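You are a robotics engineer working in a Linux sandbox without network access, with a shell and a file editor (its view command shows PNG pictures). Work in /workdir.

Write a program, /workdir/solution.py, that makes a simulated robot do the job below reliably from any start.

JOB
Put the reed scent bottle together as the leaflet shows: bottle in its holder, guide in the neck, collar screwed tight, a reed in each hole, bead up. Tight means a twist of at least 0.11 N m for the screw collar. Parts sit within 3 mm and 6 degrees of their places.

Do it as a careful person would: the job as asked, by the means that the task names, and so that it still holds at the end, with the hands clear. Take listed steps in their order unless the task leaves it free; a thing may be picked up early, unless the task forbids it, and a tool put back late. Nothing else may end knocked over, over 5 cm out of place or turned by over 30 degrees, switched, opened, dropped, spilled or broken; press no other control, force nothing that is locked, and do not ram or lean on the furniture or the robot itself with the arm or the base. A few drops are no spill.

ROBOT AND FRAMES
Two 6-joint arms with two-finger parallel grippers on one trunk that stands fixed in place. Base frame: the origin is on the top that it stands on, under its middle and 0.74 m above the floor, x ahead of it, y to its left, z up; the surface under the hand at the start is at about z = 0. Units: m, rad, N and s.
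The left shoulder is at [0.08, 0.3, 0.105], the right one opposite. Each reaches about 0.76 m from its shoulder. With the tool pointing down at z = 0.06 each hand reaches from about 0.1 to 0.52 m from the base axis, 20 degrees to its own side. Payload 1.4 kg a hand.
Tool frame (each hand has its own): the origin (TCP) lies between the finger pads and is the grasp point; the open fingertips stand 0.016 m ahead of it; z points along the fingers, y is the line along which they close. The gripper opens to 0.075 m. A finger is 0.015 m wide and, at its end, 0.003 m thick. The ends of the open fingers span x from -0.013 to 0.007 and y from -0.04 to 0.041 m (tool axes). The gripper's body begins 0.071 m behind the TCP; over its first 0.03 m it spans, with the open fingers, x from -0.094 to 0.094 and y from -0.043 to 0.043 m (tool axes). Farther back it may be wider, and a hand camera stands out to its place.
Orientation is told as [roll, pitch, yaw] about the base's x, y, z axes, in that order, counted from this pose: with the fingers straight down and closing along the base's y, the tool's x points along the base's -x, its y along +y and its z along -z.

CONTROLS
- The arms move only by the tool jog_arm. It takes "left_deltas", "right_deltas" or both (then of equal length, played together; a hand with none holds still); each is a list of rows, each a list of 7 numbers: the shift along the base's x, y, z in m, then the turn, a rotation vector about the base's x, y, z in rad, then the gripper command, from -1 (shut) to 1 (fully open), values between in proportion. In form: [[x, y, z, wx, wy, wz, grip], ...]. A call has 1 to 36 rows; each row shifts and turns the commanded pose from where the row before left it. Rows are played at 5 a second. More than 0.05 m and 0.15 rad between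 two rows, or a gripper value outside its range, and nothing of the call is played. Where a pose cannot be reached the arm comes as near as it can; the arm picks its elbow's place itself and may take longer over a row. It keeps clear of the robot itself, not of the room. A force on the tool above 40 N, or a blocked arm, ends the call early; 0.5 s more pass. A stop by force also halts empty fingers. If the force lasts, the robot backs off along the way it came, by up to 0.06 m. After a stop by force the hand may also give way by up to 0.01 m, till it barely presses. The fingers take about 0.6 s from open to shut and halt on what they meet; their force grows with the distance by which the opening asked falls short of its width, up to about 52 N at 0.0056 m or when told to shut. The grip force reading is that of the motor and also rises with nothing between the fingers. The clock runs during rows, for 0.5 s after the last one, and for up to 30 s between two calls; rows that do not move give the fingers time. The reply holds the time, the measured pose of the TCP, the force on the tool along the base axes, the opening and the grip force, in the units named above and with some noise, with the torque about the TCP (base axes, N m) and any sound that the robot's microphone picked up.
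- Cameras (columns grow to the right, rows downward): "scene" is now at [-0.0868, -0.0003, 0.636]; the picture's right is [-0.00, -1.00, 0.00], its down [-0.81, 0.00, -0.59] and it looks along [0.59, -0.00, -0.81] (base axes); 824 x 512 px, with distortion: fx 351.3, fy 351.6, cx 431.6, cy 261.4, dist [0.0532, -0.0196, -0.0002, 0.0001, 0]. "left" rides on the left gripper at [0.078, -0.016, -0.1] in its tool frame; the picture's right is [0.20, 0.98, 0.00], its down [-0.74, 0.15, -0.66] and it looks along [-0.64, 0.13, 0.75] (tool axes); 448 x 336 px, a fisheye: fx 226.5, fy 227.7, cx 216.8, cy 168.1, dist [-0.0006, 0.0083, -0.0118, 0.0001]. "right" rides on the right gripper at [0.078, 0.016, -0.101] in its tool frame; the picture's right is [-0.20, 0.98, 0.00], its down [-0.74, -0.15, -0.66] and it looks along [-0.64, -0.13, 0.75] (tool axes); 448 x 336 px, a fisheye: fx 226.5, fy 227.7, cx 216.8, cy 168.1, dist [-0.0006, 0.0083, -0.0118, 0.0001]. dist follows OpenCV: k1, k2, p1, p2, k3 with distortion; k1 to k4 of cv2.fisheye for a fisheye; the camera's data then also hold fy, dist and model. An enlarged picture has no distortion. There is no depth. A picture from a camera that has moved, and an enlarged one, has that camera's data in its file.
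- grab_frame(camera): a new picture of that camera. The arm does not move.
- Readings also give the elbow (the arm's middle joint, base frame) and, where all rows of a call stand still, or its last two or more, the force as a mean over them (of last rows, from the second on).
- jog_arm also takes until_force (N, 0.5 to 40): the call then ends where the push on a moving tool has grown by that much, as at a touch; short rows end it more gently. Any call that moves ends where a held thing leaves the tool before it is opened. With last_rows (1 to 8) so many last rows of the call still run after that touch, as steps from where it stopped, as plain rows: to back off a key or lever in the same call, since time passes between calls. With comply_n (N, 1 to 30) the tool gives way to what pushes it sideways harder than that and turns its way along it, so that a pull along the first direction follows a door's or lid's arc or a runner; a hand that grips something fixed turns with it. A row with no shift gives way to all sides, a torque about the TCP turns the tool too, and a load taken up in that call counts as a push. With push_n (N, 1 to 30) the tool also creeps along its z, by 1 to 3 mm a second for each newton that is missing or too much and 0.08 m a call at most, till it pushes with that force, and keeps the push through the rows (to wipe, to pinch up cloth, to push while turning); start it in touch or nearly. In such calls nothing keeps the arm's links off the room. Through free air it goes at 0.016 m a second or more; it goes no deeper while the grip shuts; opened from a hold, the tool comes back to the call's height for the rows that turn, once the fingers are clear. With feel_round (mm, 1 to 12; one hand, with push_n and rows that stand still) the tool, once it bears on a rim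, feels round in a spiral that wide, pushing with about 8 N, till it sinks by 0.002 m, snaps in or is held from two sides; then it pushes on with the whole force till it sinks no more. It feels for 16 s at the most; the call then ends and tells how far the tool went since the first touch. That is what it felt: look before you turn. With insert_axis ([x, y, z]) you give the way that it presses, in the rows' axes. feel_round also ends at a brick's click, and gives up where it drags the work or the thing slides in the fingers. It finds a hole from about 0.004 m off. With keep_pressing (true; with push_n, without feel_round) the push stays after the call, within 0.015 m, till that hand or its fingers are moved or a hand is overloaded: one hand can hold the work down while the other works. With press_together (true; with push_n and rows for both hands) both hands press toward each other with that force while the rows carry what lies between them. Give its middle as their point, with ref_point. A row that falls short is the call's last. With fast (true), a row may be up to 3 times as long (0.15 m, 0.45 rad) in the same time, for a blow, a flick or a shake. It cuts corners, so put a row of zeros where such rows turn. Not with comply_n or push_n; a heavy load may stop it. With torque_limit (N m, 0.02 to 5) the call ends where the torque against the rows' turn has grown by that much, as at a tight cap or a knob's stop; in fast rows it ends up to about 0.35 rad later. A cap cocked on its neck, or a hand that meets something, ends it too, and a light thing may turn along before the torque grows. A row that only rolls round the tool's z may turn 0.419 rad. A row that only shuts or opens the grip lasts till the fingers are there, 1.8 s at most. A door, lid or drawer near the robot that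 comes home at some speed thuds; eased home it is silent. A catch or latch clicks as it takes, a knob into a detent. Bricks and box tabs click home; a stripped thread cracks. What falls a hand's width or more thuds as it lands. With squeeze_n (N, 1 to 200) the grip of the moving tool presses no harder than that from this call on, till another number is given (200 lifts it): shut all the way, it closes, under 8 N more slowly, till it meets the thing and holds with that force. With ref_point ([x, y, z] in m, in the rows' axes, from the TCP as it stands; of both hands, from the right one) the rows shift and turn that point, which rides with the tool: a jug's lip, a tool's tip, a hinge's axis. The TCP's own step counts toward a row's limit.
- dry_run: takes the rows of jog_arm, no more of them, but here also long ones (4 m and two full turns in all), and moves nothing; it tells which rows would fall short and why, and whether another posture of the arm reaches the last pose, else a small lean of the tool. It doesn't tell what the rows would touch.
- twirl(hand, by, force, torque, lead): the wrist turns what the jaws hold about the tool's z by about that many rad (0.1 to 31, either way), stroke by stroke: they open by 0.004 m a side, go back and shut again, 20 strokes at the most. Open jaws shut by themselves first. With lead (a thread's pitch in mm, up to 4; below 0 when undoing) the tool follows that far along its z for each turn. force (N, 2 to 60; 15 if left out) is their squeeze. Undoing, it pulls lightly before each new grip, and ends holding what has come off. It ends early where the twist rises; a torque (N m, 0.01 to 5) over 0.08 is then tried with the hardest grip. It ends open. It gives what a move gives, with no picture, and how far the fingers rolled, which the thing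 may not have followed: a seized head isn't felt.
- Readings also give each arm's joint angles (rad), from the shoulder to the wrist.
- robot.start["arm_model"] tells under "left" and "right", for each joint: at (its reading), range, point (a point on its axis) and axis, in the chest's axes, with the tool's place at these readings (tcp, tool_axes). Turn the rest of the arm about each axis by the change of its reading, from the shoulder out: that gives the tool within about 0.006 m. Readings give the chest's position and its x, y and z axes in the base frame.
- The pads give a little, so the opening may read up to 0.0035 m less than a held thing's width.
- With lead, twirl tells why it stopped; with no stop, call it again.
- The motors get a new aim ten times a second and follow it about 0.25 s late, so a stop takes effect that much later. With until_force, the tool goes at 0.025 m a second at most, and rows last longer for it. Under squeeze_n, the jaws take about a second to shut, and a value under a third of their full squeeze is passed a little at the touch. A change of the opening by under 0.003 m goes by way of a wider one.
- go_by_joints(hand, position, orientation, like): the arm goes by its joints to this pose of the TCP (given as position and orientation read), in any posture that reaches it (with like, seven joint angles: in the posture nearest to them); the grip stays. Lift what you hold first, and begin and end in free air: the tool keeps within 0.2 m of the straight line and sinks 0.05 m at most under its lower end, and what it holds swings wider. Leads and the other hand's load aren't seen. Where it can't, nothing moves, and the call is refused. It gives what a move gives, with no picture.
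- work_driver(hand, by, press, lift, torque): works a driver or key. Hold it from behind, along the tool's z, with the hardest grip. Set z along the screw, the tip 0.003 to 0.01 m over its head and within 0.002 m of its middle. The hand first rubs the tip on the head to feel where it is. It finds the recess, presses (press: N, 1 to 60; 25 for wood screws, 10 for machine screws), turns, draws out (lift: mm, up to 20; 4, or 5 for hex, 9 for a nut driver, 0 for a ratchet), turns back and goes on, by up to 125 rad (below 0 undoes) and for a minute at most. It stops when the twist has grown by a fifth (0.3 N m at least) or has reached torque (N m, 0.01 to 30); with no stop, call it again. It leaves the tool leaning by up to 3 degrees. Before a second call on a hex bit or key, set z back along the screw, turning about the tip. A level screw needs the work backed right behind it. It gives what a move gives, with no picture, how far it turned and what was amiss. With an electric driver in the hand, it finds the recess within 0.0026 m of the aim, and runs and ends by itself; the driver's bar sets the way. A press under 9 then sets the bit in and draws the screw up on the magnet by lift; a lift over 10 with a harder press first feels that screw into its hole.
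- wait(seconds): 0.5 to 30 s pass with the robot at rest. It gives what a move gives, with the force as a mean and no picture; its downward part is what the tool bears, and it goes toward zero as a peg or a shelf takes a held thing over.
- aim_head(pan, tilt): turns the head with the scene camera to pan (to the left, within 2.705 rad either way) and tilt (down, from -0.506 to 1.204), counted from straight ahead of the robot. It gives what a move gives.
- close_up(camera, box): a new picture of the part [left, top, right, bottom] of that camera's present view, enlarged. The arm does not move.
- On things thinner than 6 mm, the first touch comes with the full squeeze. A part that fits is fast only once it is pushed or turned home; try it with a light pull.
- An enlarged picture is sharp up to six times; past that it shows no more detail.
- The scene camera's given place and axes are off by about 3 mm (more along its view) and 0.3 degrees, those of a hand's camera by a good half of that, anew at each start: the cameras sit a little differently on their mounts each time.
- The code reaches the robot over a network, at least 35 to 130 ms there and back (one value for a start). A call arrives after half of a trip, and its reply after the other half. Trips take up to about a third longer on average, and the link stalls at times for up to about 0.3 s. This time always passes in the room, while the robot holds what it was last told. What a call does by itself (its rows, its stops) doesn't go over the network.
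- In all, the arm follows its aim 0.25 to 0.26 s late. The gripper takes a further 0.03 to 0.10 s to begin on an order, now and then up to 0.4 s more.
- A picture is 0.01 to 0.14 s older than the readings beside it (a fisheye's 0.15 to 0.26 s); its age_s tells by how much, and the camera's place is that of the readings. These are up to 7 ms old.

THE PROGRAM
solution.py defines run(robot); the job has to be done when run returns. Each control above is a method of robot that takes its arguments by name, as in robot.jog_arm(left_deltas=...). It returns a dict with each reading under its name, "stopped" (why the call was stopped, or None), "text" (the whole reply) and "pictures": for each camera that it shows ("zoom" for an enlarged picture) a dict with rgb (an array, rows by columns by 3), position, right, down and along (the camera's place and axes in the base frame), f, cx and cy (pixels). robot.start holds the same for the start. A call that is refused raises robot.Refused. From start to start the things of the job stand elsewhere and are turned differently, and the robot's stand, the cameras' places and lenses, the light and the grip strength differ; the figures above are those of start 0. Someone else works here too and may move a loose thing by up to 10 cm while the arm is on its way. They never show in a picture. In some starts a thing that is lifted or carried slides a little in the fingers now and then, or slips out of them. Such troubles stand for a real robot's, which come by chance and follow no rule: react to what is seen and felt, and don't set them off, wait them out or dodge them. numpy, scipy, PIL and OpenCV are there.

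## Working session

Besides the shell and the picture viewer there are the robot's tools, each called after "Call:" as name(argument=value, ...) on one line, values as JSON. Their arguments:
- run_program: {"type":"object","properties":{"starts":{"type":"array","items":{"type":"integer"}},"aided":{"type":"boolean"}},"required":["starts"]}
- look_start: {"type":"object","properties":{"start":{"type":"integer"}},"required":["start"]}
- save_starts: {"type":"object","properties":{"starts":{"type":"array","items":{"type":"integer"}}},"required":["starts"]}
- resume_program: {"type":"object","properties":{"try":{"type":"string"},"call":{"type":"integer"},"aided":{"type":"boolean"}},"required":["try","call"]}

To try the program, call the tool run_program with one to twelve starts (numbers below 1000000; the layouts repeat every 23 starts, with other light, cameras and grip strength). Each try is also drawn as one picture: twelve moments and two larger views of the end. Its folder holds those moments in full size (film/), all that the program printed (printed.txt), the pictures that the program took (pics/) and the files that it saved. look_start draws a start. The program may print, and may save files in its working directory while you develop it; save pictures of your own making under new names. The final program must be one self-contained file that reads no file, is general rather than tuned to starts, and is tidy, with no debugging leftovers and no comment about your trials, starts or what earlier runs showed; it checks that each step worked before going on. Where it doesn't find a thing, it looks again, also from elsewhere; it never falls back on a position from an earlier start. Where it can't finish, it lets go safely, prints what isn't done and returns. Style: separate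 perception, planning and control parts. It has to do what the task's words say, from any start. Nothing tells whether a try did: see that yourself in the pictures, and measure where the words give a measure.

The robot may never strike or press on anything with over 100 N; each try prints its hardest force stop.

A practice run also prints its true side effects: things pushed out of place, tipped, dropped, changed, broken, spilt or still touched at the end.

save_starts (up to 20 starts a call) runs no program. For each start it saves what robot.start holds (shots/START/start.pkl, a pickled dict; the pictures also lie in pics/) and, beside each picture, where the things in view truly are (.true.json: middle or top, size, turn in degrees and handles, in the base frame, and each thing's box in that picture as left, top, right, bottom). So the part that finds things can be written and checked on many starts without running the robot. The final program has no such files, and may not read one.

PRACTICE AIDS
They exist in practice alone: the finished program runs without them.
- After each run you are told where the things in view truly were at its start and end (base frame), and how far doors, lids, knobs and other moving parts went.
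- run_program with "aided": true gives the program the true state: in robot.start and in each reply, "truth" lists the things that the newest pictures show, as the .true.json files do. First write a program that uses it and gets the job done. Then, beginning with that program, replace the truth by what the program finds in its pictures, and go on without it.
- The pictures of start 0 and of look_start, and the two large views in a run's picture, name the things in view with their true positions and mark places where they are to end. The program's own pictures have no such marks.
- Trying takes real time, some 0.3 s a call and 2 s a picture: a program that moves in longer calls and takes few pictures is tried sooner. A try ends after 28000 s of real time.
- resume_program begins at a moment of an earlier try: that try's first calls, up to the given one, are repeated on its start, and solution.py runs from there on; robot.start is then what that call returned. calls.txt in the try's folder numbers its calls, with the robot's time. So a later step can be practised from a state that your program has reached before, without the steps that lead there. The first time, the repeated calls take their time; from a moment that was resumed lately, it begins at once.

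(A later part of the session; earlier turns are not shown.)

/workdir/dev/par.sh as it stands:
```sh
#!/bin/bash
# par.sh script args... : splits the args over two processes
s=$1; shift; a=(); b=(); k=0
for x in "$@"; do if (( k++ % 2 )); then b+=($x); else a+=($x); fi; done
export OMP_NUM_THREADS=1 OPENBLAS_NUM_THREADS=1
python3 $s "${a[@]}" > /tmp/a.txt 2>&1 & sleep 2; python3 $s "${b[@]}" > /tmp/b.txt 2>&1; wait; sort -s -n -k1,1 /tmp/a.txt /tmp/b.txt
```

```bash
cd /workdir; for s in 1 8 10 14 20 22; do echo "== $s"; grep -n -B4 "Trouble" runs/021_start$s/log.txt | cut -c1-230 | head -40; done
```

```text
== 1
185-[180 380s] insert_reed right
186-[180 380s]   hole 0 yaw 0.45 flaws 0.69 [-17.2  41.6  17.9]
187-[183 385s]   fit 099_guide_views_of_guide q 0.64 n 198 [-0.3  0.1  0.2  0.   0.2  0.5] sd [0.3 0.1 0.4 1.  1.  4.4]
188-[183 385s]   fit 100_guide_views_of_guide q 0.24 n 69 [-1.9  3.6 -0.9 -0.1 -0.1  0.2] sd [0.2 0.4 0.3 1.  1.  4.8]
189:[183 385s] Trouble: the guide is not where it was.
--
236-[229 470s]   stem 129_stem_measure_reed q 1.00 n 53 [ 0.1 -0.5 -0.  -1.4  0.5 -0. ] sd [0.3 0.3 0.2 2.9 2.9 1. ] tip [ 0.  -0.7 -0. ]
237-[229 470s]   line_up 0 calls [ 0.3  1.  -0.  -2.7 -3.9  6.1] -> [ 0.3  1.  -0.  -2.7 -3.9  6.1]
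238-[232 474s]   fit 130_guide_views_of_guide q 0.71 n 193 [-0.2  0.   0.3  0.1  0.  -0.5] sd [0.3 0.1 0.4 1.  1.  4.5]
239-[232 474s]   fit 131_guide_views_of_guide q 0.43 n 118 [-0.4  1.6 -1.   0.   0.4 -0.4] sd [0.2 0.4 0.2 1.  1.  4.9]
240:[232 474s] Trouble: the guide is not where it was.
== 8
52-[47 94s] guide right 0.15 1.0564242693564663 0.5308977011851758 None
53-[47 94s] calibrate right
54-[47 94s] pick right guide  
55-[50 108s]   fit 034_guide_register q 0.00 n 0 [-0.  0.  0.  0.  0.  0.] sd [ 6.1  5.1  3.1 11.8 10.6 80.7]
56:[50 108s] Trouble: the right camera does not show the guide where it was.
--
187-[188 406s]   hole 2 yaw 0.53 flaws 0.75 [-17.2  41.6  17.2]
188-[192 421s]   fit 101_holder_register q 0.87 n 301 [  2.2 -13.7  11.3 -42.2 -26.3   8.4] sd [0.1 0.4 0.2 2.  1.4 4.1]
189-[194 421s]   fit 102_guide_views_of_guide q 0.95 n 319 [-0.1 -0.   0.1 -0.2  0.2 -0.8] sd [0.3 0.1 0.4 1.  0.9 3.5]
190-[194 421s]   fit 103_guide_views_of_guide q 0.22 n 68 [ 0.1 -0.8  0.6 -0.1  0.  -0.4] sd [0.1 0.5 0.3 1.  1.  4.9]
191:[194 421s] Trouble: the guide is not where it was.
--
268-[270 556s]   fit 149_guide_views_of_guide q 0.65 n 183 [-0.2 -0.   0.2  0.   0.2 -0.5] sd [0.3 0.1 0.4 1.  1.  4.5]
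269-[270 556s]   fit 150_guide_views_of_guide q 0.88 n 233 [ 0.7 -1.7  0.9 -0.1 -0.   0.7] sd [0.1 0.3 0.2 1.  0.9 4.5]
270-[270 556s]   stem 151_stem_measure_reed q 0.86 n 43 [ 0.1  0.7 -0.  11.2  1.5 -0. ] sd [0.3 0.4 0.2 3.6 3.3 1. ] tip [-0.1  2.4 -0. ]
271-[270 556s]   in hole [-2.3 -2.2 10.6] lean 0.032
272:[270 556s] Trouble: the reed missed its hole.
--
321-[319 649s]   fit 181_guide_views_of_guide q 0.65 n 168 [-0.2 -0.   0.2  0.1  0.2  0.2] sd [0.3 0.1 0.4 1.  1.  4.6]
322-[319 649s]   fit 182_guide_views_of_guide q 0.89 n 219 [-0.1 -0.6  0.3  0.1 -0.  -0.4] sd [0.1 0.3 0.2 1.  0.9 4.5]
323-[319 649s]   stem 183_stem_measure_reed q 1.00 n 40 [ -0.5  -0.2   0.   -6.2 -14.1   0. ] sd [0.4 0.3 0.2 3.  3.9 1. ] tip [ 1.7 -1.2 -0. ]
324-[319 649s]   in hole [-0.2  2.   9.8] lean 0.031
325:[319 649s] Trouble: the reed missed its hole.
--
346-[341 692s]   fit 197_guide_views_of_guide q 0.67 n 176 [-0.1 -0.1  0.2  0.1  0.2  0.6] sd [0.3 0.1 0.4 1.  1.  4.4]
347-[341 692s]   fit 198_guide_views_of_guide q 0.83 n 196 [-0.  -0.3  0.1  0.2 -0.  -2.8] sd [0.1 0.3 0.2 1.  0.9 4.7]
348-[341 692s]   stem 199_stem_measure_reed q 0.98 n 47 [ -0.1   0.    0.   -2.8 -11.7   0. ] sd [0.3 0.3 0.2 3.  3.4 1. ] tip [ 1.6 -0.4 -0. ]
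349-[341 692s]   in hole [ 0.5  1.7 10. ] lean 0.024
350:[341 692s] Trouble: the reed missed its hole.
--
371-[364 736s]   fit 213_guide_views_of_guide q 0.67 n 172 [-0.1 -0.1  0.2  0.   0.2 -0.9] sd [0.3 0.1 0.4 1.  1.  4.5]
372-[364 736s]   fit 214_guide_views_of_guide q 0.79 n 185 [-0.1 -0.1  0.   0.2 -0.  -1.2] sd [0.1 0.3 0.2 1.  0.9 4.9]
373-[364 736s]   stem 215_stem_measure_reed q 0.97 n 28 [ 0.  -0.5  0.  -2.3 -8.7  0. ] sd [0.4 0.3 0.2 3.  4.8 1. ] tip [ 1.4 -0.8 -0. ]
374-[364 736s]   in hole [0.3 1.7 8.7] lean 0.025
375:[364 736s] Trouble: the reed missed its hole.
--
400-[394 787s]   fit 232_guide_views_of_guide q 0.69 n 180 [-0.1 -0.1  0.2  0.   0.2 -1. ] sd [0.3 0.1 0.4 1.  1.  4.6]
401-[394 787s]   fit 233_guide_views_of_guide q 0.78 n 186 [-0.3 -0.2  0.   0.2 -0.1 -1.3] sd [0.1 0.3 0.2 1.  0.9 4.9]
402-[394 787s]   stem 234_stem_measure_reed q 0.98 n 47 [ -0.5   0.2   0.   -7.8 -15.8   0. ] sd [0.3 0.3 0.2 3.  3.4 1. ] tip [ 2. -1. -0.]
403-[394 787s]   in hole [ 0.5  1.7 10. ] lean 0.023
== 10
169-[170 346s]   hole 2 yaw 0.28 flaws 1.07 [-17.2  41.6  16.8]
170-[174 360s]   fit 092_holder_register q 0.85 n 303 [ 12.3 -11.    8.5 -49.3 -39.5 -20.4] sd [0.1 0.2 0.1 1.8 1.1 2.3]
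171-[176 360s]   fit 093_guide_views_of_guide q 0.93 n 309 [-0.1  0.1  0.1  0.1  0.2 -0.2] sd [0.3 0.2 0.4 0.9 0.9 3.5]
172-[176 360s]   fit 094_guide_views_of_guide q 0.24 n 74 [-1.1 -1.1  1.   0.2  0.  -0.3] sd [0.2 0.5 0.2 1.  1.  4.9]
173:[176 360s] Trouble: the guide is not where it was.
--
203-[203 413s] reed right 0.75 -1.5616081339123742 [ 179.7 -515.4    8.3]
204-[203 413s] calibrate right
205-[203 413s] calibrate right 
206-[206 422s]   stem 114_stem_take_reed q 0.00 n 0 [0. 0. 0. 0. 0. 0.] sd [ 3.   3.   0.1 20.  20.   1. ] tip [0. 0. 0.]
207:[206 422s] Trouble: the reed is not where it was.
--
242-[243 492s]   fit 132_guide_views_of_guide q 0.66 n 196 [ 0.2  0.8 -0.1 -0.2  0.1  2.6] sd [0.3 0.2 0.4 1.  1.  3.5]
243-[243 492s]   fit 133_guide_views_of_guide q 0.88 n 247 [ 0.3  0.   0.3 -0.2 -0.6 -0.2] sd [0.2 0.4 0.1 1.  0.9 4.5]
244-[243 492s]   stem 134_stem_settle_reed q 1.00 n 30 [-0.9  0.2 -0.   6.1  0.8 -0. ] sd [0.3 0.4 0.1 9.8 9.1 1. ] tip [-1.   1.1  0. ]
245-[243 492s] take_reed
246:[243 492s] Trouble: no hand can bring a reed.
--
251-[246 504s]   fit 135_holder_follow_holder q 1.00 n 103 [ 0.   0.1 -0.1 -0.3  2.5 -0.1] sd [0.2 0.1 0.4 2.  2.  1.4]
252-[248 504s]   fit 136_rack_fit_any_yaw q 0.86 n 38 [  0.   -0.   -0.1  -0.5   0.2 129.1] sd [0.2 0.2 0.3 1.8 1.8 3.3]
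253-[248 504s]   fit 137_rack_fit_any_yaw q 0.86 n 38 [ 0.  -0.  -0.1 -0.5  0.2 -1.6] sd [0.2 0.2 0.3 1.8 1.8 3.3]
254-[249 504s] take_reed
255:[249 504s] Trouble: no hand can bring a reed.
--
258-[250 504s]   fit 138_holder_follow_holder q 1.00 n 102 [ 0.1 -0.  -0.1 -0.4  2.4  0. ] sd [0.2 0.1 0.4 2.  2.  1.4]
259-[252 504s]   fit 139_rack_fit_any_yaw q 0.89 n 39 [ -0.   -0.   -0.1  -0.5   0.2 128.6] sd [0.2 0.2 0.3 1.8 1.8 3.3]
260-[252 504s]   fit 140_rack_fit_any_yaw q 0.89 n 39 [-0.  -0.  -0.1 -0.4  0.2 -2.2] sd [0.2 0.2 0.3 1.8 1.8 3.3]
261-[253 504s] take_reed
262:[253 504s] Trouble: no hand can bring a reed.
--
265-[254 504s]   fit 141_holder_follow_holder q 1.00 n 102 [ 0.   0.  -0.1 -0.4  2.4 -0.1] sd [0.2 0.1 0.4 2.  2.  1.4]
266-[256 504s]   fit 142_rack_fit_any_yaw q 0.89 n 39 [ -0.   -0.   -0.1  -0.5   0.2 128.6] sd [0.2 0.2 0.3 1.8 1.8 3.3]
267-[256 504s]   fit 143_rack_fit_any_yaw q 0.89 n 39 [-0.  -0.  -0.1 -0.4  0.2 -2.2] sd [0.2 0.2 0.3 1.8 1.8 3.3]
268-[257 504s] take_reed
269:[257 504s] Trouble: no hand can bring a reed.
--
272-[258 504s]   fit 144_holder_follow_holder q 1.00 n 101 [ 0.  -0.1 -0.1 -0.3  2.4  0.1] sd [0.2 0.1 0.4 2.  2.1 1.4]
273-[260 504s]   fit 145_rack_fit_any_yaw q 0.86 n 38 [   0.     0.    -0.1   -0.5    0.2 -131.7] sd [0.2 0.2 0.3 1.8 1.8 3.3]
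274-[260 504s]   fit 146_rack_fit_any_yaw q 0.86 n 38 [ 0.   0.  -0.1 -0.4  0.2 -1.2] sd [0.2 0.2 0.3 1.8 1.8 3.3]
275-[261 504s] take_reed
== 14
287-[285 579s]   fit 161_guide_views_of_guide q 0.48 n 121 [-0.4  2.  -0.7  0.   0.1 -0.7] sd [0.1 0.4 0.2 1.  1.  4.8]
288-[285 579s]   stem 162_stem_measure_reed q 1.00 n 71 [ 1.8 -2.2  2.5 -1.2 31.8  0. ] sd [0.3 0.3 0.5 2.7 3.2 1. ] tip [-3.  -2.4  2.6]
289-[289 586s]   fit 163_guide_views_of_guide q 0.78 n 182 [-0.2  0.   0.2  0.   0.   0.3] sd [0.3 0.1 0.4 1.  1.  4.6]
290-[289 586s]   fit 164_guide_views_of_guide q 0.44 n 105 [-0.8  1.6 -0.6 -0.1 -0.1  0.2] sd [0.2 0.4 0.3 1.  1.  4.8]
291:[289 586s] Trouble: the guide is not where it was.
== 20
253-[253 515s] reed right 1.05 -1.163772450391951 [ 367.  -347.9    7.6]
254-[253 515s] calibrate right
255-[253 515s] calibrate right 
256-[256 524s]   stem 143_stem_take_reed q 0.00 n 0 [0. 0. 0. 0. 0. 0.] sd [ 3.   3.   0.1 20.  20.   1. ] tip [0. 0. 0.]
257:[256 524s] Trouble: the reed is not where it was.
--
267-[263 539s] reed right 1.05 -1.1636673628095435 [ 366.9 -347.9    7.6]
268-[263 539s] calibrate right
269-[263 539s] calibrate right 
270-[266 550s]   stem 147_stem_take_reed q 0.00 n 0 [0. 0. 0. 0. 0. 0.] sd [ 3.   3.   0.1 20.  20.   1. ] tip [0. 0. 0.]
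271:[266 550s] Trouble: the reed is not where it was.
--
280-[272 558s] reed right 1.05 -1.1636562863479314 [ 366.9 -347.9    7.6]
281-[272 558s] calibrate right
282-[272 558s] calibrate right 
283-[275 568s]   stem 151_stem_take_reed q 0.00 n 0 [0. 0. 0. 0. 0. 0.] sd [ 3.   3.   0.1 20.  20.   1. ] tip [0. 0. 0.]
284:[275 568s] Trouble: the reed is not where it was.
--
293-[281 575s] reed right 1.05 -1.1636571704959315 [ 366.9 -347.9    7.6]
294-[281 575s] calibrate right
295-[281 575s] calibrate right 
296-[284 586s]   stem 155_stem_take_reed q 0.00 n 0 [0. 0. 0. 0. 0. 0.] sd [ 3.   3.   0.1 20.  20.   1. ] tip [0. 0. 0.]
297:[284 586s] Trouble: the reed is not where it was.
--
306-[290 593s] reed right 1.05 -1.1636580714563765 [ 366.9 -347.9    7.6]
307-[290 593s] calibrate right
308-[290 593s] calibrate right 
309-[293 604s]   stem 159_stem_take_reed q 0.00 n 0 [0. 0. 0. 0. 0. 0.] sd [ 3.   3.   0.1 20.  20.   1. ] tip [0. 0. 0.]
310:[293 604s] Trouble: the reed is not where it was.
== 22
198-[208 411s] reed right 0.9 1.4028212498261898 [338.9 -89.7   7.3]
199-[208 411s] calibrate right
200-[208 411s] calibrate right 
201-[211 418s]   stem 113_stem_take_reed q 0.41 n 16 [  2.8  -0.8   0.   -3.7 -14.1  -0. ] sd [ 0.9  2.9  0.1 19.7 14.6  1. ] tip [ 5.  -1.3  0.1]
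202:[211 418s] Trouble: the reed is not where it was.
--
260-[270 533s]   fit 144_guide_views_of_guide q 0.78 n 211 [ 0.1  0.   0.   0.   0.2 -1.1] sd [0.3 0.1 0.4 1.  1.  4.6]
261-[270 533s]   fit 145_guide_views_of_guide q 0.71 n 199 [ 0.3  0.3 -0.1  0.3 -0.  -0.2] sd [0.2 0.3 0.3 1.  1.  4.8]
262-[270 533s]   stem 146_stem_measure_reed q 1.00 n 59 [-0.1 -0.   0.   0.9 -2.5  0. ] sd [0.3 0.2 0.2 2.4 3.3 1. ] tip [ 0.3  0.1 -0. ]
263-[270 533s]   in hole [-0.1 -0.1  2.1] lean 0.024
264:[270 533s] Trouble: the reed missed its hole.
```

```bash
cd /workdir; cat dev/lib.py; cat dev/mont.py; cat par.sh; ls runs | tail -40; df -h /workdir | tail -1
```

```text
import glob, sys, pickle, json, time
import numpy as np
np.set_printoptions(precision=2,suppress=True,linewidth=200)
sys.path.insert(0,'/workdir/dev')
from mont import mont
open('/workdir/dev/sol.py','w').write(''.join(open(f).read() for f in sorted(glob.glob('/workdir/src/[a-z]_*.py'))))
from sol import *
import sol
NAMES={'bottle holder':HOLDER,'diffuser bottle':BOTTLE,'reed guide':GUIDE,'screw collar':COLLAR,'reed rack':RACK}
STARTS=list(range(27))+[28,29,31]
def truth_of(i):
    th={}
    for j in (i,i%23,i%23+23):
      for c in ('scene','left','right'):
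        try:
            for x in json.load(open(f'/workdir/shots/{j}/pics/000_{c}.true.json'))['things']: th.setdefault(x['name'],x)
        except FileNotFoundError: pass
    return th
def true_thing(t): return Thing(NAMES[t['name']],upright(np.array(t['centre'])*[1,1,0],np.radians(t['yaw']+(36 if t['name']=='reed guide' else 0))))
def overlay(v,edges=None,scale=1,im=None,gamma=.7):
    if im is None: im=cv2.resize(np.ascontiguousarray((255*(v.rgb[...,::-1]/255.)**gamma).astype(np.uint8)),None,fx=scale,fy=scale,interpolation=cv2.INTER_CUBIC)
    if edges is not None and len(edges.points):
        n,o,s=nearest_edges(v,edges,2.0,True)
        for p,oo,ss in zip(v.project(edges.points),o,s):
            cv2.circle(im,tuple(np.int32(((p+.5)*scale-.5)*16)),13,(0,255,0) if ss>.035 and abs(oo)<.7 else (0,0,255),-1,cv2.LINE_AA,4)
    return im
SH={s.name:s for s in (HOLDER,BOTTLE,GUIDE,COLLAR,RACK,REED,LEAFLET)}
def view_of(d):
    P=d['pose']; pic=dict(rgb=d['rgb'],position=P[:3,3],right=P[:3,0],down=P[:3,1],along=P[:3,2],f=d['focal'][0],fy=d['focal'][1],cx=d['centre'][0]+.5,cy=d['centre'][1]+.5,dist=d.get('dist',np.zeros(5)),model='fisheye' if d.get('fisheye') else None)
    v=View(pic,d.get('table'))
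    if 'hidden' in d: v.hidden=np.unpackbits(d['hidden'])[:v.hidden.size].reshape(v.hidden.shape)
    return v
def load_fit(f):
    vs,th,prior,others=pickle.load(open(f,'rb'))
    return [view_of(d) for d in vs],[Thing(SH[n],T) for n,T in th],prior,[Thing(SH[n],T) for n,T in others]
def load_pic(f):
    j=json.load(open(f[:-4]+'.json')); j['rgb']=cv2.imread(f)[...,::-1]; return j
import sys, cv2, numpy as np
def mont(files,out,cols=2,scale=1.0):
    ims=[cv2.imread(f) if isinstance(f,str) else f for f in files]
    ims=[cv2.resize(i,None,fx=scale,fy=scale,interpolation=cv2.INTER_AREA if scale<1 else cv2.INTER_CUBIC) for i in ims]
    h=max(i.shape[0] for i in ims); w=max(i.shape[1] for i in ims)
    rows=(len(ims)+cols-1)//cols
    M=np.zeros((rows*h,cols*w,3),np.uint8)
    for k,i in enumerate(ims):
        M[k//cols*h:k//cols*h+i.shape[0],k%cols*w:k%cols*w+i.shape[1]]=i
    cv2.imwrite(out,M)
if __name__=='__main__':
    mont(sys.argv[4:],sys.argv[1],int(sys.argv[2]),float(sys.argv[3]))
005_start0
005_start23
006_start5
007_start5
008_start0
009_start0
009_start5
010_start0
011_start0
012_start0
012_start7
013_start23
014_start0
014_start1
014_start2
014_start3
015_start1
016_start1
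017_start1
018_start1
019_start0
019_start1
019_start14
019_start19
019_start3
019_start6
019_start8
019_start9
020_start0
020_start6
021_start1
021_start10
021_start14
021_start16
021_start20
021_start22
021_start3
021_start4
021_start8
021_start9
/dev/vda        252G  5.8G   76G   8% /cat: par.sh: No such file or directory
```

```bash
cd /workdir; python3 dev/mont.py /tmp/m.png 3 0.8 runs/021_start1/dbg/100_guide*.jpg runs/021_start1/dbg/131_guide*.jpg runs/021_start8/dbg/103_guide*.jpg runs/021_start10/dbg/094_guide*.jpg runs/021_start14/dbg/164_guide*.jpg runs/021_start14/dbg/161_guide*.jpg; ls dev
```

```text
__pycache__
build.py
e_job_old.py
err.pkl
kin.py
lib.py
m1.py
m2.py
m3.py
mont.py
par.sh
shapefit.py
sol.py
t1.py
t10.py
t11.py
t12.py
t13.py
t14.py
t15.py
t16.py
t17.py
t18.py
t19.py
t2.py
t20.py
t21.py
t22.py
t23.py
t24.py
t3.py
t4.py
t5.py
t6.py
t7.py
t8.py
t9.py
trailer.py
vis0.py
```

View /tmp/m.png

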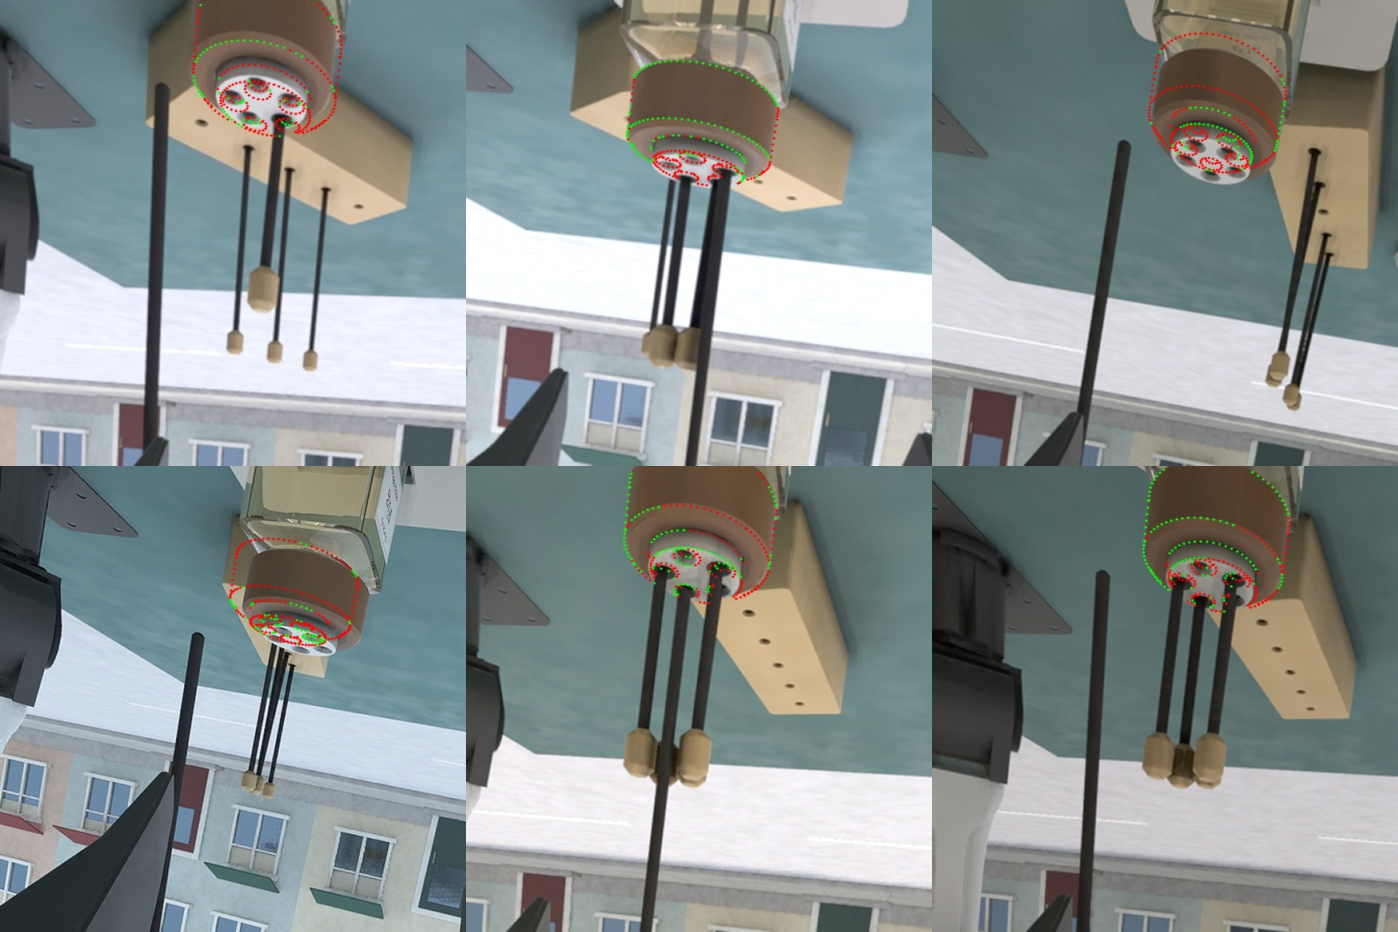

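```bash
cd /workdir; sed -n 326,349p runs/021_start8/log.txt | cut -c1-220; python3 dev/mont.py /tmp/m.png 3 0.8 runs/021_start8/dbg/197_guide*.jpg runs/021_start8/dbg/198_guide*.jpg runs/021_start8/dbg/199_stem*.jpg runs/021_start8/dbg/196_stem*.jpg
```

```text
[319 649s]    truth bottle [0.35, -0.13, 0.056] -1.0 0; guide [0.351, -0.13, 0.102] -136.0 0; reed [0.341, -0.131, 0.099] -69.0 2; reed [0.36, -0.135, 0.099] -56.0 2; reed [0.349, -0.14, 0.099] -49.0 0; reed [0.361, -0.1
[319 649s] recover
[319 649s] park left
[322 661s]   fit 184_holder_follow_holder q 0.98 n 82 [-0.1 -0.  -0.   0.6 -3.9  0.1] sd [0.3 0.1 0.4 2.8 2.  1.6]
[324 661s]   fit 185_rack_fit_any_yaw q 0.83 n 80 [  0.1   0.3  -0.1  -0.3  -0.5 131.7] sd [0.2 0.2 0.3 1.7 1.6 1.7]
[324 661s]   fit 186_rack_fit_any_yaw q 0.83 n 80 [ 0.1  0.3 -0.1 -0.3 -0.5  0.6] sd [0.2 0.2 0.3 1.7 1.6 1.7]
[325 661s] insert_reed right
[325 661s]   hole 4 yaw 0.53 flaws 0.85 [-17.2  41.6  17.2]
[329 676s]   fit 187_holder_register q 0.83 n 250 [-0.5 -1.7 -0.3 -1.2 -0.7 -4.2] sd [0.1 0.4 0.2 1.6 1.4 3.6]
[331 676s]   fit 188_guide_views_of_guide q 0.65 n 182 [-0.  -0.1  0.1 -0.   0.2  0.7] sd [0.3 0.1 0.4 1.  1.  4.4]
[331 676s]   fit 189_guide_views_of_guide q 0.84 n 229 [-0.2 -0.5  0.   0.1 -0.2 -3.5] sd [0.1 0.3 0.2 1.  0.9 4.7]
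[331 676s]   stem 190_stem_measure_reed q 1.00 n 70 [ 0.4 -1.   0.2  6.6 11.5 -0. ] sd [0.3 0.3 0.5 2.8 3.1 1. ] tip [-1.4  0.   0.2]
[335 685s]   fit 191_guide_views_of_guide q 0.66 n 178 [-0.1 -0.   0.1 -0.   0.2  0.3] sd [0.3 0.1 0.4 1.  1.  4.5]
[335 685s]   fit 192_guide_views_of_guide q 0.85 n 214 [-0.2 -0.5  0.   0.1 -0.2 -3.6] sd [0.1 0.3 0.2 1.  0.9 4.7]
[335 685s]   stem 193_stem_measure_reed q 1.00 n 30 [ 0.   0.4 -0.   2.1  2.3  0. ] sd [0.5 0.3 0.2 3.2 6.7 1. ] tip [-0.3  0.7  0. ]
[336 688s]   line_up 1 calls [  0.   -0.6  -0.   14.4 -29.6   0.1] -> [ 0.7  0.  -0.   0.1 -1.4 -4. ]
[338 688s]   fit 194_guide_views_of_guide q 0.66 n 176 [-0.2 -0.1  0.1 -0.   0.2  0.8] sd [0.3 0.1 0.4 1.  1.  4.5]
[338 688s]   fit 195_guide_views_of_guide q 0.86 n 212 [-0.  -0.4  0.1  0.1 -0.2 -3.2] sd [0.1 0.3 0.2 1.  0.9 4.7]
[338 688s]   stem 196_stem_measure_reed q 1.00 n 28 [ 0.4  0.1  0.  -1.7 -1.7 -0. ] sd [0.5 0.3 0.2 3.3 6.9 1. ] tip [ 0.7 -0.2  0. ]
[338 688s]   line_up 0 calls [ 0.1  0.2 -0.   1.8  0.3 -4. ] -> [ 0.1  0.2 -0.   1.8  0.3 -4. ]
[341 692s]   fit 197_guide_views_of_guide q 0.67 n 176 [-0.1 -0.1  0.2  0.1  0.2  0.6] sd [0.3 0.1 0.4 1.  1.  4.4]
[341 692s]   fit 198_guide_views_of_guide q 0.83 n 196 [-0.  -0.3  0.1  0.2 -0.  -2.8] sd [0.1 0.3 0.2 1.  0.9 4.7]
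[341 692s]   stem 199_stem_measure_reed q 0.98 n 47 [ -0.1   0.    0.   -2.8 -11.7   0. ] sd [0.3 0.3 0.2 3.  3.4 1. ] tip [ 1.6 -0.4 -0. ]
[341 692s]   in hole [ 0.5  1.7 10. ] lean 0.024
```

View /tmp/m.png

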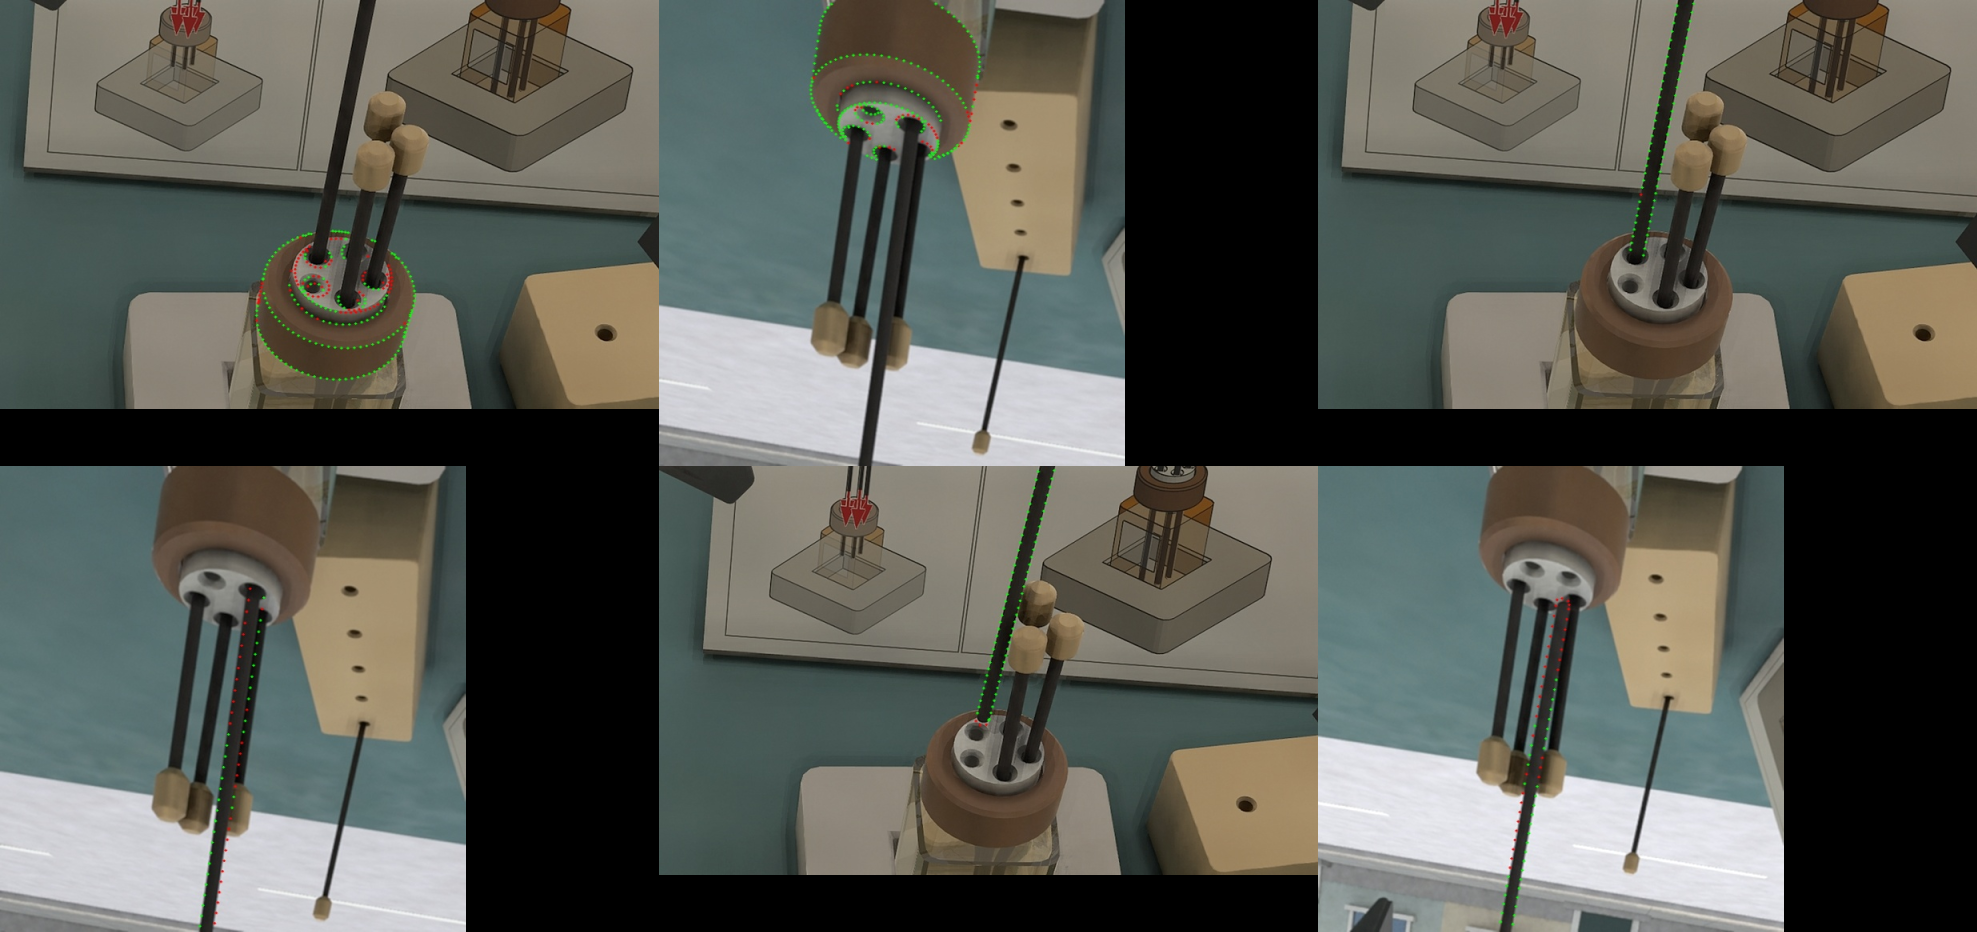

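```bash
cd /workdir; grep -h "in hole\|at release" runs/021_*/log.txt runs/020_*/log.txt | cut -c1-100 | paste - - | head -70; sed -n 246,264p runs/021_start22/log.txt | cut -c1-200; grep -E "^26[0-9] " runs/021_start22/moves.txt | cut -c1-260
```

```text
[168 353s]   in hole [-0.5  0.8  9.9] lean 0.042	[169 360s]   at release [  0.7  -1.5 -73.5]
[206 427s]   in hole [-0.6  0.1  7.5] lean 0.033	[207 433s]   at release [  1.1  -0.4 -75.1]
[254 514s]   in hole [-0.2  0.6  8.3] lean 0.037	[255 520s]   at release [  0.1  -1.4 -74.4]
[281 564s]   in hole [-1.1  0.5  7.4] lean 0.029	[282 570s]   at release [  1.    0.  -73.6]
[308 616s]   in hole [-0.3 -0.7  8.4] lean 0.038	[309 622s]   at release [  0.7  -0.6 -74.3]
[198 403s]   in hole [0.  0.  9.8] lean 0.050	[199 410s]   at release [ -0.8   1.1 -79.3]
[238 482s]   in hole [-0.4  0.9 10. ] lean 0.054	[239 488s]   at release [ -1.    0.3 -75.8]
[182 378s]   in hole [-0.  -0.6  9.4] lean 0.038	[183 384s]   at release [  0.7   0.2 -76.3]
[208 428s]   in hole [-0.7 -0.8 10.3] lean 0.034	[209 434s]   at release [  0.8   0.3 -76.1]
[240 484s]   in hole [-0.2  0.1  8.8] lean 0.037	[241 490s]   at release [ -0.7  -1.8 -76.4]
[269 538s]   in hole [-1.5  0.3  8.9] lean 0.039	[270 544s]   at release [ -0.4  -1.  -75.3]
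[312 627s]   in hole [-0.9  0.6 10.1] lean 0.033	[313 633s]   at release [ -0.    0.3 -73. ]
[183 389s]   in hole [-0.7  0.4 -2.7] lean 0.009	[207 430s]   in hole [-1.   0.2  1.2] lean 0.012
[243 485s]   in hole [-0.9 -0.1  7.6] lean 0.018	[244 492s]   at release [  0.2   1.2 -79.6]
[269 535s]   in hole [-0.6 -0.8  7.4] lean 0.033	[270 542s]   at release [ -0.5  -0.7 -81.1]
[304 596s]   in hole [1.5 0.6 4.8] lean 0.030	[305 604s]   at release [  1.5   0.8 -79.2]
[343 663s]   in hole [ 0.1 -0.6 10.9] lean 0.015	[344 670s]   at release [ -0.7   1.1 -79. ]
[377 722s]   in hole [-3.1 -0.5  8.2] lean 0.021	[400 762s]   in hole [-2.8 -1.1  1.9] lean 0.019
[422 802s]   in hole [0.3 0.7 4.7] lean 0.015	[423 809s]   at release [  0.8   0.9 -73.9]
[179 389s]   in hole [ 0.3 -0.1 10.3] lean 0.041	[180 395s]   at release [  0.5  -1.1 -73.6]
[207 439s]   in hole [-0.2 -0.3  9.2] lean 0.038	[208 446s]   at release [ -1.5   0.8 -75.1]
[248 505s]   in hole [-1.  -0.   7.9] lean 0.049	[249 511s]   at release [ -0.4   1.4 -74.6]
[203 400s]   in hole [-0.3  0.2  6.2] lean 0.015	[204 408s]   at release [ -1.3  -0.4 -80.5]
[242 481s]   in hole [-0.4 -0.   6.8] lean 0.017	[243 488s]   at release [  0.3  -0.9 -79. ]
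[270 533s]   in hole [-0.1 -0.1  2.1] lean 0.024	[293 570s]   in hole [ 0.2  0.  12. ] lean 0.024
[294 577s]   at release [ -0.4  -0.7 -78.2]	[327 627s]   in hole [-0.9 -0.8  4.8] lean 0.023
[328 635s]   at release [ -0.    1.4 -76.7]	[357 681s]   in hole [ 0.7 -1.   6.2] lean 0.023
[358 690s]   at release [  0.1   0.9 -73.5]	[173 347s]   in hole [-0.7  0.5 11.8] lean 0.060
[174 354s]   at release [ -0.    1.1 -76.4]	[216 462s]   in hole [0.1 0.1 8.8] lean 0.029
[217 468s]   at release [  0.1   0.6 -74.7]	[242 508s]   in hole [-0.2  0.6  9.8] lean 0.035
[243 515s]   at release [ -1.6  -0.8 -77.7]	[270 556s]   in hole [-2.3 -2.2 10.6] lean 0.032
[293 598s]   in hole [-1.  -0.4  9.6] lean 0.030	[294 605s]   at release [ -0.7   0.7 -77.4]
[319 649s]   in hole [-0.2  2.   9.8] lean 0.031	[341 692s]   in hole [ 0.5  1.7 10. ] lean 0.024
[364 736s]   in hole [0.3 1.7 8.7] lean 0.025	[394 787s]   in hole [ 0.5  1.7 10. ] lean 0.023
[422 834s]   in hole [1.1 2.  8.7] lean 0.022	[225 470s]   in hole [-1.  -0.7  0.4] lean 0.009
[248 510s]   in hole [-0.4 -0.   6.1] lean 0.020	[249 516s]   at release [ -0.2   1.7 -76.9]
[274 558s]   in hole [ 0.2 -0.   3.6] lean 0.029	[297 599s]   in hole [-0.   0.7  4.9] lean 0.020
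[298 605s]   at release [ -0.2   0.4 -80.3]	[327 650s]   in hole [-0.5 -0.5  3.4] lean 0.021
[349 689s]   in hole [-0.2 -0.5  6.7] lean 0.036	[350 696s]   at release [ -2.1   0.7 -79.9]
[378 740s]   in hole [0.3 0.2 9.9] lean 0.021	[379 746s]   at release [ -0.9   1.7 -75.6]
[404 784s]   in hole [-1.   0.   4.5] lean 0.015	[405 791s]   at release [ -0.5   0.3 -76.4]
[226 446s]   in hole [-0.4  0.1  9.5] lean 0.023	[227 453s]   at release [  1.6   0.4 -75.8]
[276 526s]   in hole [-0.1 -0.   8. ] lean 0.010	[277 532s]   at release [  0.    0.5 -76.9]
[204 419s]   in hole [-0.9 -0.2  8.5] lean 0.017	[205 426s]   at release [ -0.5  -0.5 -76.2]
[248 490s]   in hole [ 1.1 -0.2  9.1] lean 0.032	[249 497s]   at release [ -0.4  -0.1 -75.8]
[253 505s]   grip width 9.6 force 25.2
[254 508s] insert_reed right
[254 508s]   hole 0 yaw 0.96 flaws 0.49 [-41.6  17.2  16.7]
[257 516s]   fit 135_guide_views_of_guide q 0.79 n 229 [-0.2 -0.1  0.2  0.1  0.2 -1.2] sd [0.3 0.1 0.4 1.  1.  4.5]
[257 516s]   fit 136_guide_views_of_guide q 0.72 n 218 [ 0.3  0.2 -0.2  0.3  0.   0.6] sd [0.2 0.2 0.3 1.  1.  4.8]
[257 516s]   stem 137_stem_measure_reed q 1.00 n 72 [-7.5 -1.3 -2.1 -9.1 16.2 -0. ] sd [0.3 0.3 0.6 2.6 3.2 1. ] tip [-10.   -2.7  -2.1]
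[261 522s]   fit 138_guide_views_of_guide q 0.76 n 215 [ 0.1  0.   0.1  0.1  0.2 -0.2] sd [0.3 0.1 0.4 1.  1.  4.6]
[261 522s]   fit 139_guide_views_of_guide q 0.73 n 216 [ 0.3  0.2 -0.2  0.3  0.   0.9] sd [0.2 0.3 0.3 1.  1.  4.8]
[261 522s]   stem 140_stem_measure_reed q 1.00 n 58 [-1.   1.8  0.   2.1  0.9  0. ] sd [0.3 0.2 0.2 2.4 3.3 1. ] tip [-1.1  2.1  0. ]
[265 529s]   line_up 4 calls [  2.   -2.8   0.   10.6 -12.9   1.5] -> [ 0.2 -0.   0.  19.4 -2.2 -9.8]
[267 529s]   fit 141_guide_views_of_guide q 0.76 n 212 [ 0.1 -0.   0.1  0.1  0.2 -0.6] sd [0.3 0.1 0.4 1.  1.  4.6]
[267 529s]   fit 142_guide_views_of_guide q 0.72 n 209 [ 0.3  0.1 -0.2  0.2  0.   0.3] sd [0.2 0.3 0.3 1.  1.  4.8]
[267 529s]   stem 143_stem_measure_reed q 0.99 n 57 [-0.2  0.2 -0.  -1.4 -3.2  0. ] sd [0.3 0.2 0.2 2.4 3.3 1. ] tip [ 0.3 -0.   0. ]
[267 529s]   line_up 0 calls [-0.2  0.   0.  20.9  1.  -9.8] -> [-0.2  0.   0.  20.9  1.  -9.8]
[270 533s]   fit 144_guide_views_of_guide q 0.78 n 211 [ 0.1  0.   0.   0.   0.2 -1.1] sd [0.3 0.1 0.4 1.  1.  4.6]
[270 533s]   fit 145_guide_views_of_guide q 0.71 n 199 [ 0.3  0.3 -0.1  0.3 -0.  -0.2] sd [0.2 0.3 0.3 1.  1.  4.8]
[270 533s]   stem 146_stem_measure_reed q 1.00 n 59 [-0.1 -0.   0.   0.9 -2.5  0. ] sd [0.3 0.2 0.2 2.4 3.3 1. ] tip [ 0.3  0.1 -0. ]
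[270 533s]   in hole [-0.1 -0.1  2.1] lean 0.024
[270 533s] Trouble: the reed missed its hole.
262 right 0 2 want [ 0.   3.9  4.4  0.   0.  18.5] miss [ -0.1  -0.7 -13.4  -0.2   1.1   0.4] bias [  0.3   1.6 -17.4   5.6  -0.8   1.4] fr [10.8 27.3 20.6 27.5 22.  14.4] F [0.8, 1.6, 0.4]
263 right 0 2 want [  0.    0.  -13.9   0.    0.    0. ] miss [ 0.9  0.  15.9  0.2 -0.8  0.7] bias [ 0.3  1.6 -9.9  5.6 -0.8  1.4] fr [10.8 27.3 19.8 27.5 22.  14.4] F [0.4, 0.8, 2.5]
264 right 0 2 want [ 0.   0.  16.1  0.   0.   0. ] miss [-0.7 -0.  -2.9 -2.   0.3 -0.3] bias [  0.3   1.6 -10.4   5.6  -0.8   1.4] fr [10.8 27.3 19.4 27.5 22.  14.4] F [0.5, -0.1, -0.6]
265 right 0 2 want [ 0.   0.  -5.2  0.   0.   0. ] miss [ 0.2  0.8 -3.   2.  -1.2 -0.4] bias [  0.3   1.6 -11.    5.6  -0.8   1.4] fr [10.8 27.3 19.8 27.5 22.  14.4] F [1.7, 1.9, 2.5]
268 right 1 6 want [ 0.  33.8  0.   0.   0.   0. ] miss [ 0.1 13.2  1.5 -2.  -0.8  0.5] bias [  0.3   1.6 -11.    5.6  -0.8   1.4] fr [10.8 27.3 19.8 27.5 22.  14.4] F [-2.6, -3.4, -2.9]
```

```bash
cd /workdir; for s in 16 9; do echo == $s; grep "in hole" runs/021_start$s/log.txt | while read l; do n=$(echo "$l" | sed 's/^\[\([0-9]*\) .*/\1/'); echo "$l"; grep -E "^$((n-2)) " runs/021_start$s/moves.txt | cut -c1-260; done; done; grep -E "^(17[0-9]|18[0-1]) " runs/021_start16/moves.txt | cut -c1-260
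```

```text
== 16
[183 389s]   in hole [-0.7  0.4 -2.7] lean 0.009
181 right 1 6 want [ 0.  34.7  0.   0.   0.   0. ] miss [ 1.2 25.3 -3.8  3.1 -0.8 -0.4] bias [  0.5 -21.9   8.9  -9.2   0.4   2.1] fr [ 8.7 17.6 17.9 22.4 17.4 15.2] F [-2.2, -1.7, -2.9]
[207 430s]   in hole [-1.   0.2  1.2] lean 0.012
205 right 1 6 want [ 0.  33.3  0.   0.   0.   0. ] miss [ 1.8 18.4 -5.7  5.5 -0.2 -0. ] bias [  0.8 -18.9  11.3 -13.1  -2.2   0. ] fr [ 8.7 20.5 17.  22.9 17.2 17.5] F [-0.1, -0.3, 0.0]
[243 485s]   in hole [-0.9 -0.1  7.6] lean 0.018
241 right 1 6 want [ 0. 34.  0.  0.  0.  0.] miss [-1.5  2.7 -0.   0.2 -0.5 -0.1] bias [ -0.7  -7.6   7.  -13.2   1.1  -0.5] fr [ 9.1 26.  15.3 23.6 16.9 18.6] F [1.8, 1.8, 2.0]
[269 535s]   in hole [-0.6 -0.8  7.4] lean 0.033
267 right 1 6 want [ 0.  33.8  0.   0.   0.   0. ] miss [ 1.8  4.  -1.4  0.9 -3.3 -1. ] bias [-0.9 -5.7  7.2 -3.1  0.7  3.2] fr [ 9.7 25.1 15.4 23.  16.8 19.1] F [-2.2, -1.1, -1.5]
[304 596s]   in hole [1.5 0.6 4.8] lean 0.030
302 right 1 6 want [ 0.  34.3  0.   0.   0.   0. ] miss [-1.8  9.  -0.6 -0.1 -0.5 -0.7] bias [  1.7  -3.5 -12.2  -0.1   0.8  -0.6] fr [ 9.6 24.8 17.  22.9 18.  18.2] F [-1.0, -1.4, -1.1]
[343 663s]   in hole [ 0.1 -0.6 10.9] lean 0.015
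341 right 1 5 want [ 0.  32.5  0.   0.   0.   0. ] miss [ 0.9 -4.1 -0.5  1.9 -1.  -0.1] bias [ 1.5 -5.9 -3.9 -1.6 -1.9 -0.3] fr [ 9.3 23.5 19.  24.6 15.8 19.3] F [-1.7, -2.6, -3.6]
[377 722s]   in hole [-3.1 -0.5  8.2] lean 0.021
375 right 1 6 want [ 0.  32.8  0.   0.   0.   0. ] miss [-1.1  0.   3.9 -4.2 -2.  -1.4] bias [  1.5  -1.2 -11.1   3.6  -2.1  -2.4] fr [ 9.  24.4 17.3 22.9 15.4 18.1] F [-0.5, -1.8, -2.5]
[400 762s]   in hole [-2.8 -1.1  1.9] lean 0.019
398 right 1 6 want [ 0.  35.7  0.   0.   0.   0. ] miss [-0.1 15.2 -2.5  3.9 -0.8  0.2] bias [ 1.4 -5.2 -5.6 -0.7 -2.4 -0.8] fr [ 9.6 25.4 18.1 24.  16.2 19.1] F [-2.7, -2.6, -2.6]
[422 802s]   in hole [0.3 0.7 4.7] lean 0.015
420 right 1 6 want [ 0.  37.3  0.   0.   0.   0. ] miss [-1.8  7.7  2.4 -2.9  0.6  1.5] bias [  1.6  -1.2 -14.9   4.2  -1.6   0.2] fr [ 9.  25.2 17.6 24.1 15.6 19.3] F [-1.4, -1.4, -1.9]
== 9
[225 470s]   in hole [-1.  -0.7  0.4] lean 0.009
223 right 1 6 want [ 0.  39.1  0.   0.   0.   0. ] miss [ 1.  22.6 -4.3  4.7 -1.4 -0.5] bias [ -2.  -12.6   0.1  -4.6   2.2   1.2] fr [ 8.5 14.5 16.9 20.6 20.3 16. ] F [-1.5, -0.7, -0.6]
[248 510s]   in hole [-0.4 -0.   6.1] lean 0.020
246 right 1 6 want [ 0.  43.7  0.   0.   0.   0. ] miss [ 0.4  8.  -1.7  1.3 -2.2 -1.3] bias [ -0.8 -11.3   4.6  -7.8   1.2   0.2] fr [ 9.8 17.8 18.9 22.2 21.3 16.7] F [-0.1, 0.6, -0.3]
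[274 558s]   in hole [ 0.2 -0.   3.6] lean 0.029
272 right 1 6 want [ 0.  41.8  0.   0.   0.   0. ] miss [ 2.  13.5 -1.1  1.3 -3.1 -1.2] bias [ 0.3 -9.2 -2.2 -5.9  0.1 -0. ] fr [ 8.9 17.4 18.  20.3 18.7 17. ] F [0.0, -1.1, -2.0]
[297 599s]   in hole [-0.   0.7  4.9] lean 0.020
295 right 1 6 want [ 0.  37.4  0.   0.   0.   0. ] miss [-2.9  8.   3.  -2.7  1.4  0.5] bias [ 1.2 -7.1 -1.6 -4.7 -0.3 -0.7] fr [ 9.8 18.6 18.6 20.1 18.7 16.9] F [-0.2, -0.4, -0.3]
[327 650s]   in hole [-0.5 -0.5  3.4] lean 0.021
325 right 1 6 want [ 0.  41.1  0.   0.   0.   0. ] miss [-3.1 11.4  1.9 -0.3  3.   1.5] bias [ -1.1 -10.8   1.2  -2.3   1.9   1.5] fr [10.8 18.7 18.7 21.3 19.5 17.8] F [-0.7, -0.9, -0.9]
[349 689s]   in hole [-0.2 -0.5  6.7] lean 0.036
347 right 1 6 want [ 0.  41.8  0.   0.   0.   0. ] miss [-0.4  5.5 -0.4  0.6 -1.1 -0.2] bias [ 0.7 -6.7  1.  -1.6 -0.6  0.6] fr [10.6 21.  19.5 19.8 20.3 18.4] F [0.3, 1.4, 1.3]
[378 740s]   in hole [0.3 0.2 9.9] lean 0.021
376 right 1 6 want [ 0.  43.9  0.   0.   0.   0. ] miss [ 1.9 -1.5 -1.3  0.6 -3.5 -0.5] bias [ 0.1 -4.6 -4.6 -4.2  1.2  1.9] fr [10.8 21.  21.9 21.2 21.  18. ] F [-0.6, 0.4, -0.6]
[404 784s]   in hole [-1.   0.   4.5] lean 0.015
402 right 1 6 want [ 0.  39.7  0.   0.   0.   0. ] miss [-0.7 10.   0.4  0.3  0.5  0.9] bias [ 0.5 -7.9 -0.5 -0.4  0.4  0.3] fr [10.5 20.9 20.5 22.5 21.  17.6] F [-1.7, -1.7, -1.9]
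172 right 0 2 want [  0.  -61.  135.6 -88.8   0.    7.3] miss [ -0.6 -18.5   6.2  -2.6   3.2   5.8] bias [ 0.5 -9.5  8.9 -9.5  0.4  1.9] fr [ 8.7 16.3 17.9 22.7 17.4 15. ] F [3.1, 4.8, 4.3]
173 right 0 2 want [  0.  -16.    0.    0.    0.    2.5] miss [  0.4 -15.9   0.6  -0.7  -0.7   0.4] bias [  0.5 -17.1   8.9  -9.5   0.4   2.4] fr [ 8.7 17.  17.9 22.7 17.4 15.4] F [2.3, 2.6, 2.4]
174 right 0 2 want [  0.  -15.6   0.    0.    0.    0. ] miss [ -0.3 -11.7   0.9   0.2  -0.8  -0. ] bias [  0.5 -23.3   8.9  -9.5   0.4   2.4] fr [ 8.7 17.8 17.9 22.7 17.4 15.4] F [0.9, 1.4, 1.2]
175 right 0 2 want [  0.  -11.    0.    0.    0.    2.5] miss [ 0.4  4.1 -7.5  3.5 -1.6 -1. ] bias [  0.5 -22.5   8.9  -9.5   0.4   2.1] fr [ 8.7 17.2 17.9 22.7 17.4 15.2] F [3.5, 4.8, 4.5]
178 right 0 2 want [  0.    3.7   0.  -12.7   0.    0. ] miss [-1.   2.8 -3.5  1.8  2.2  1.5] bias [  0.5 -21.9   8.9  -9.2   0.4   2.1] fr [ 8.7 17.6 17.9 22.4 17.4 15.2] F [2.5, 4.3, 3.6]
181 right 1 6 want [ 0.  34.7  0.   0.   0.   0. ] miss [ 1.2 25.3 -3.8  3.1 -0.8 -0.4] bias [  0.5 -21.9   8.9  -9.2   0.4   2.1] fr [ 8.7 17.6 17.9 22.4 17.4 15.2] F [-2.2, -1.7, -2.9]
```

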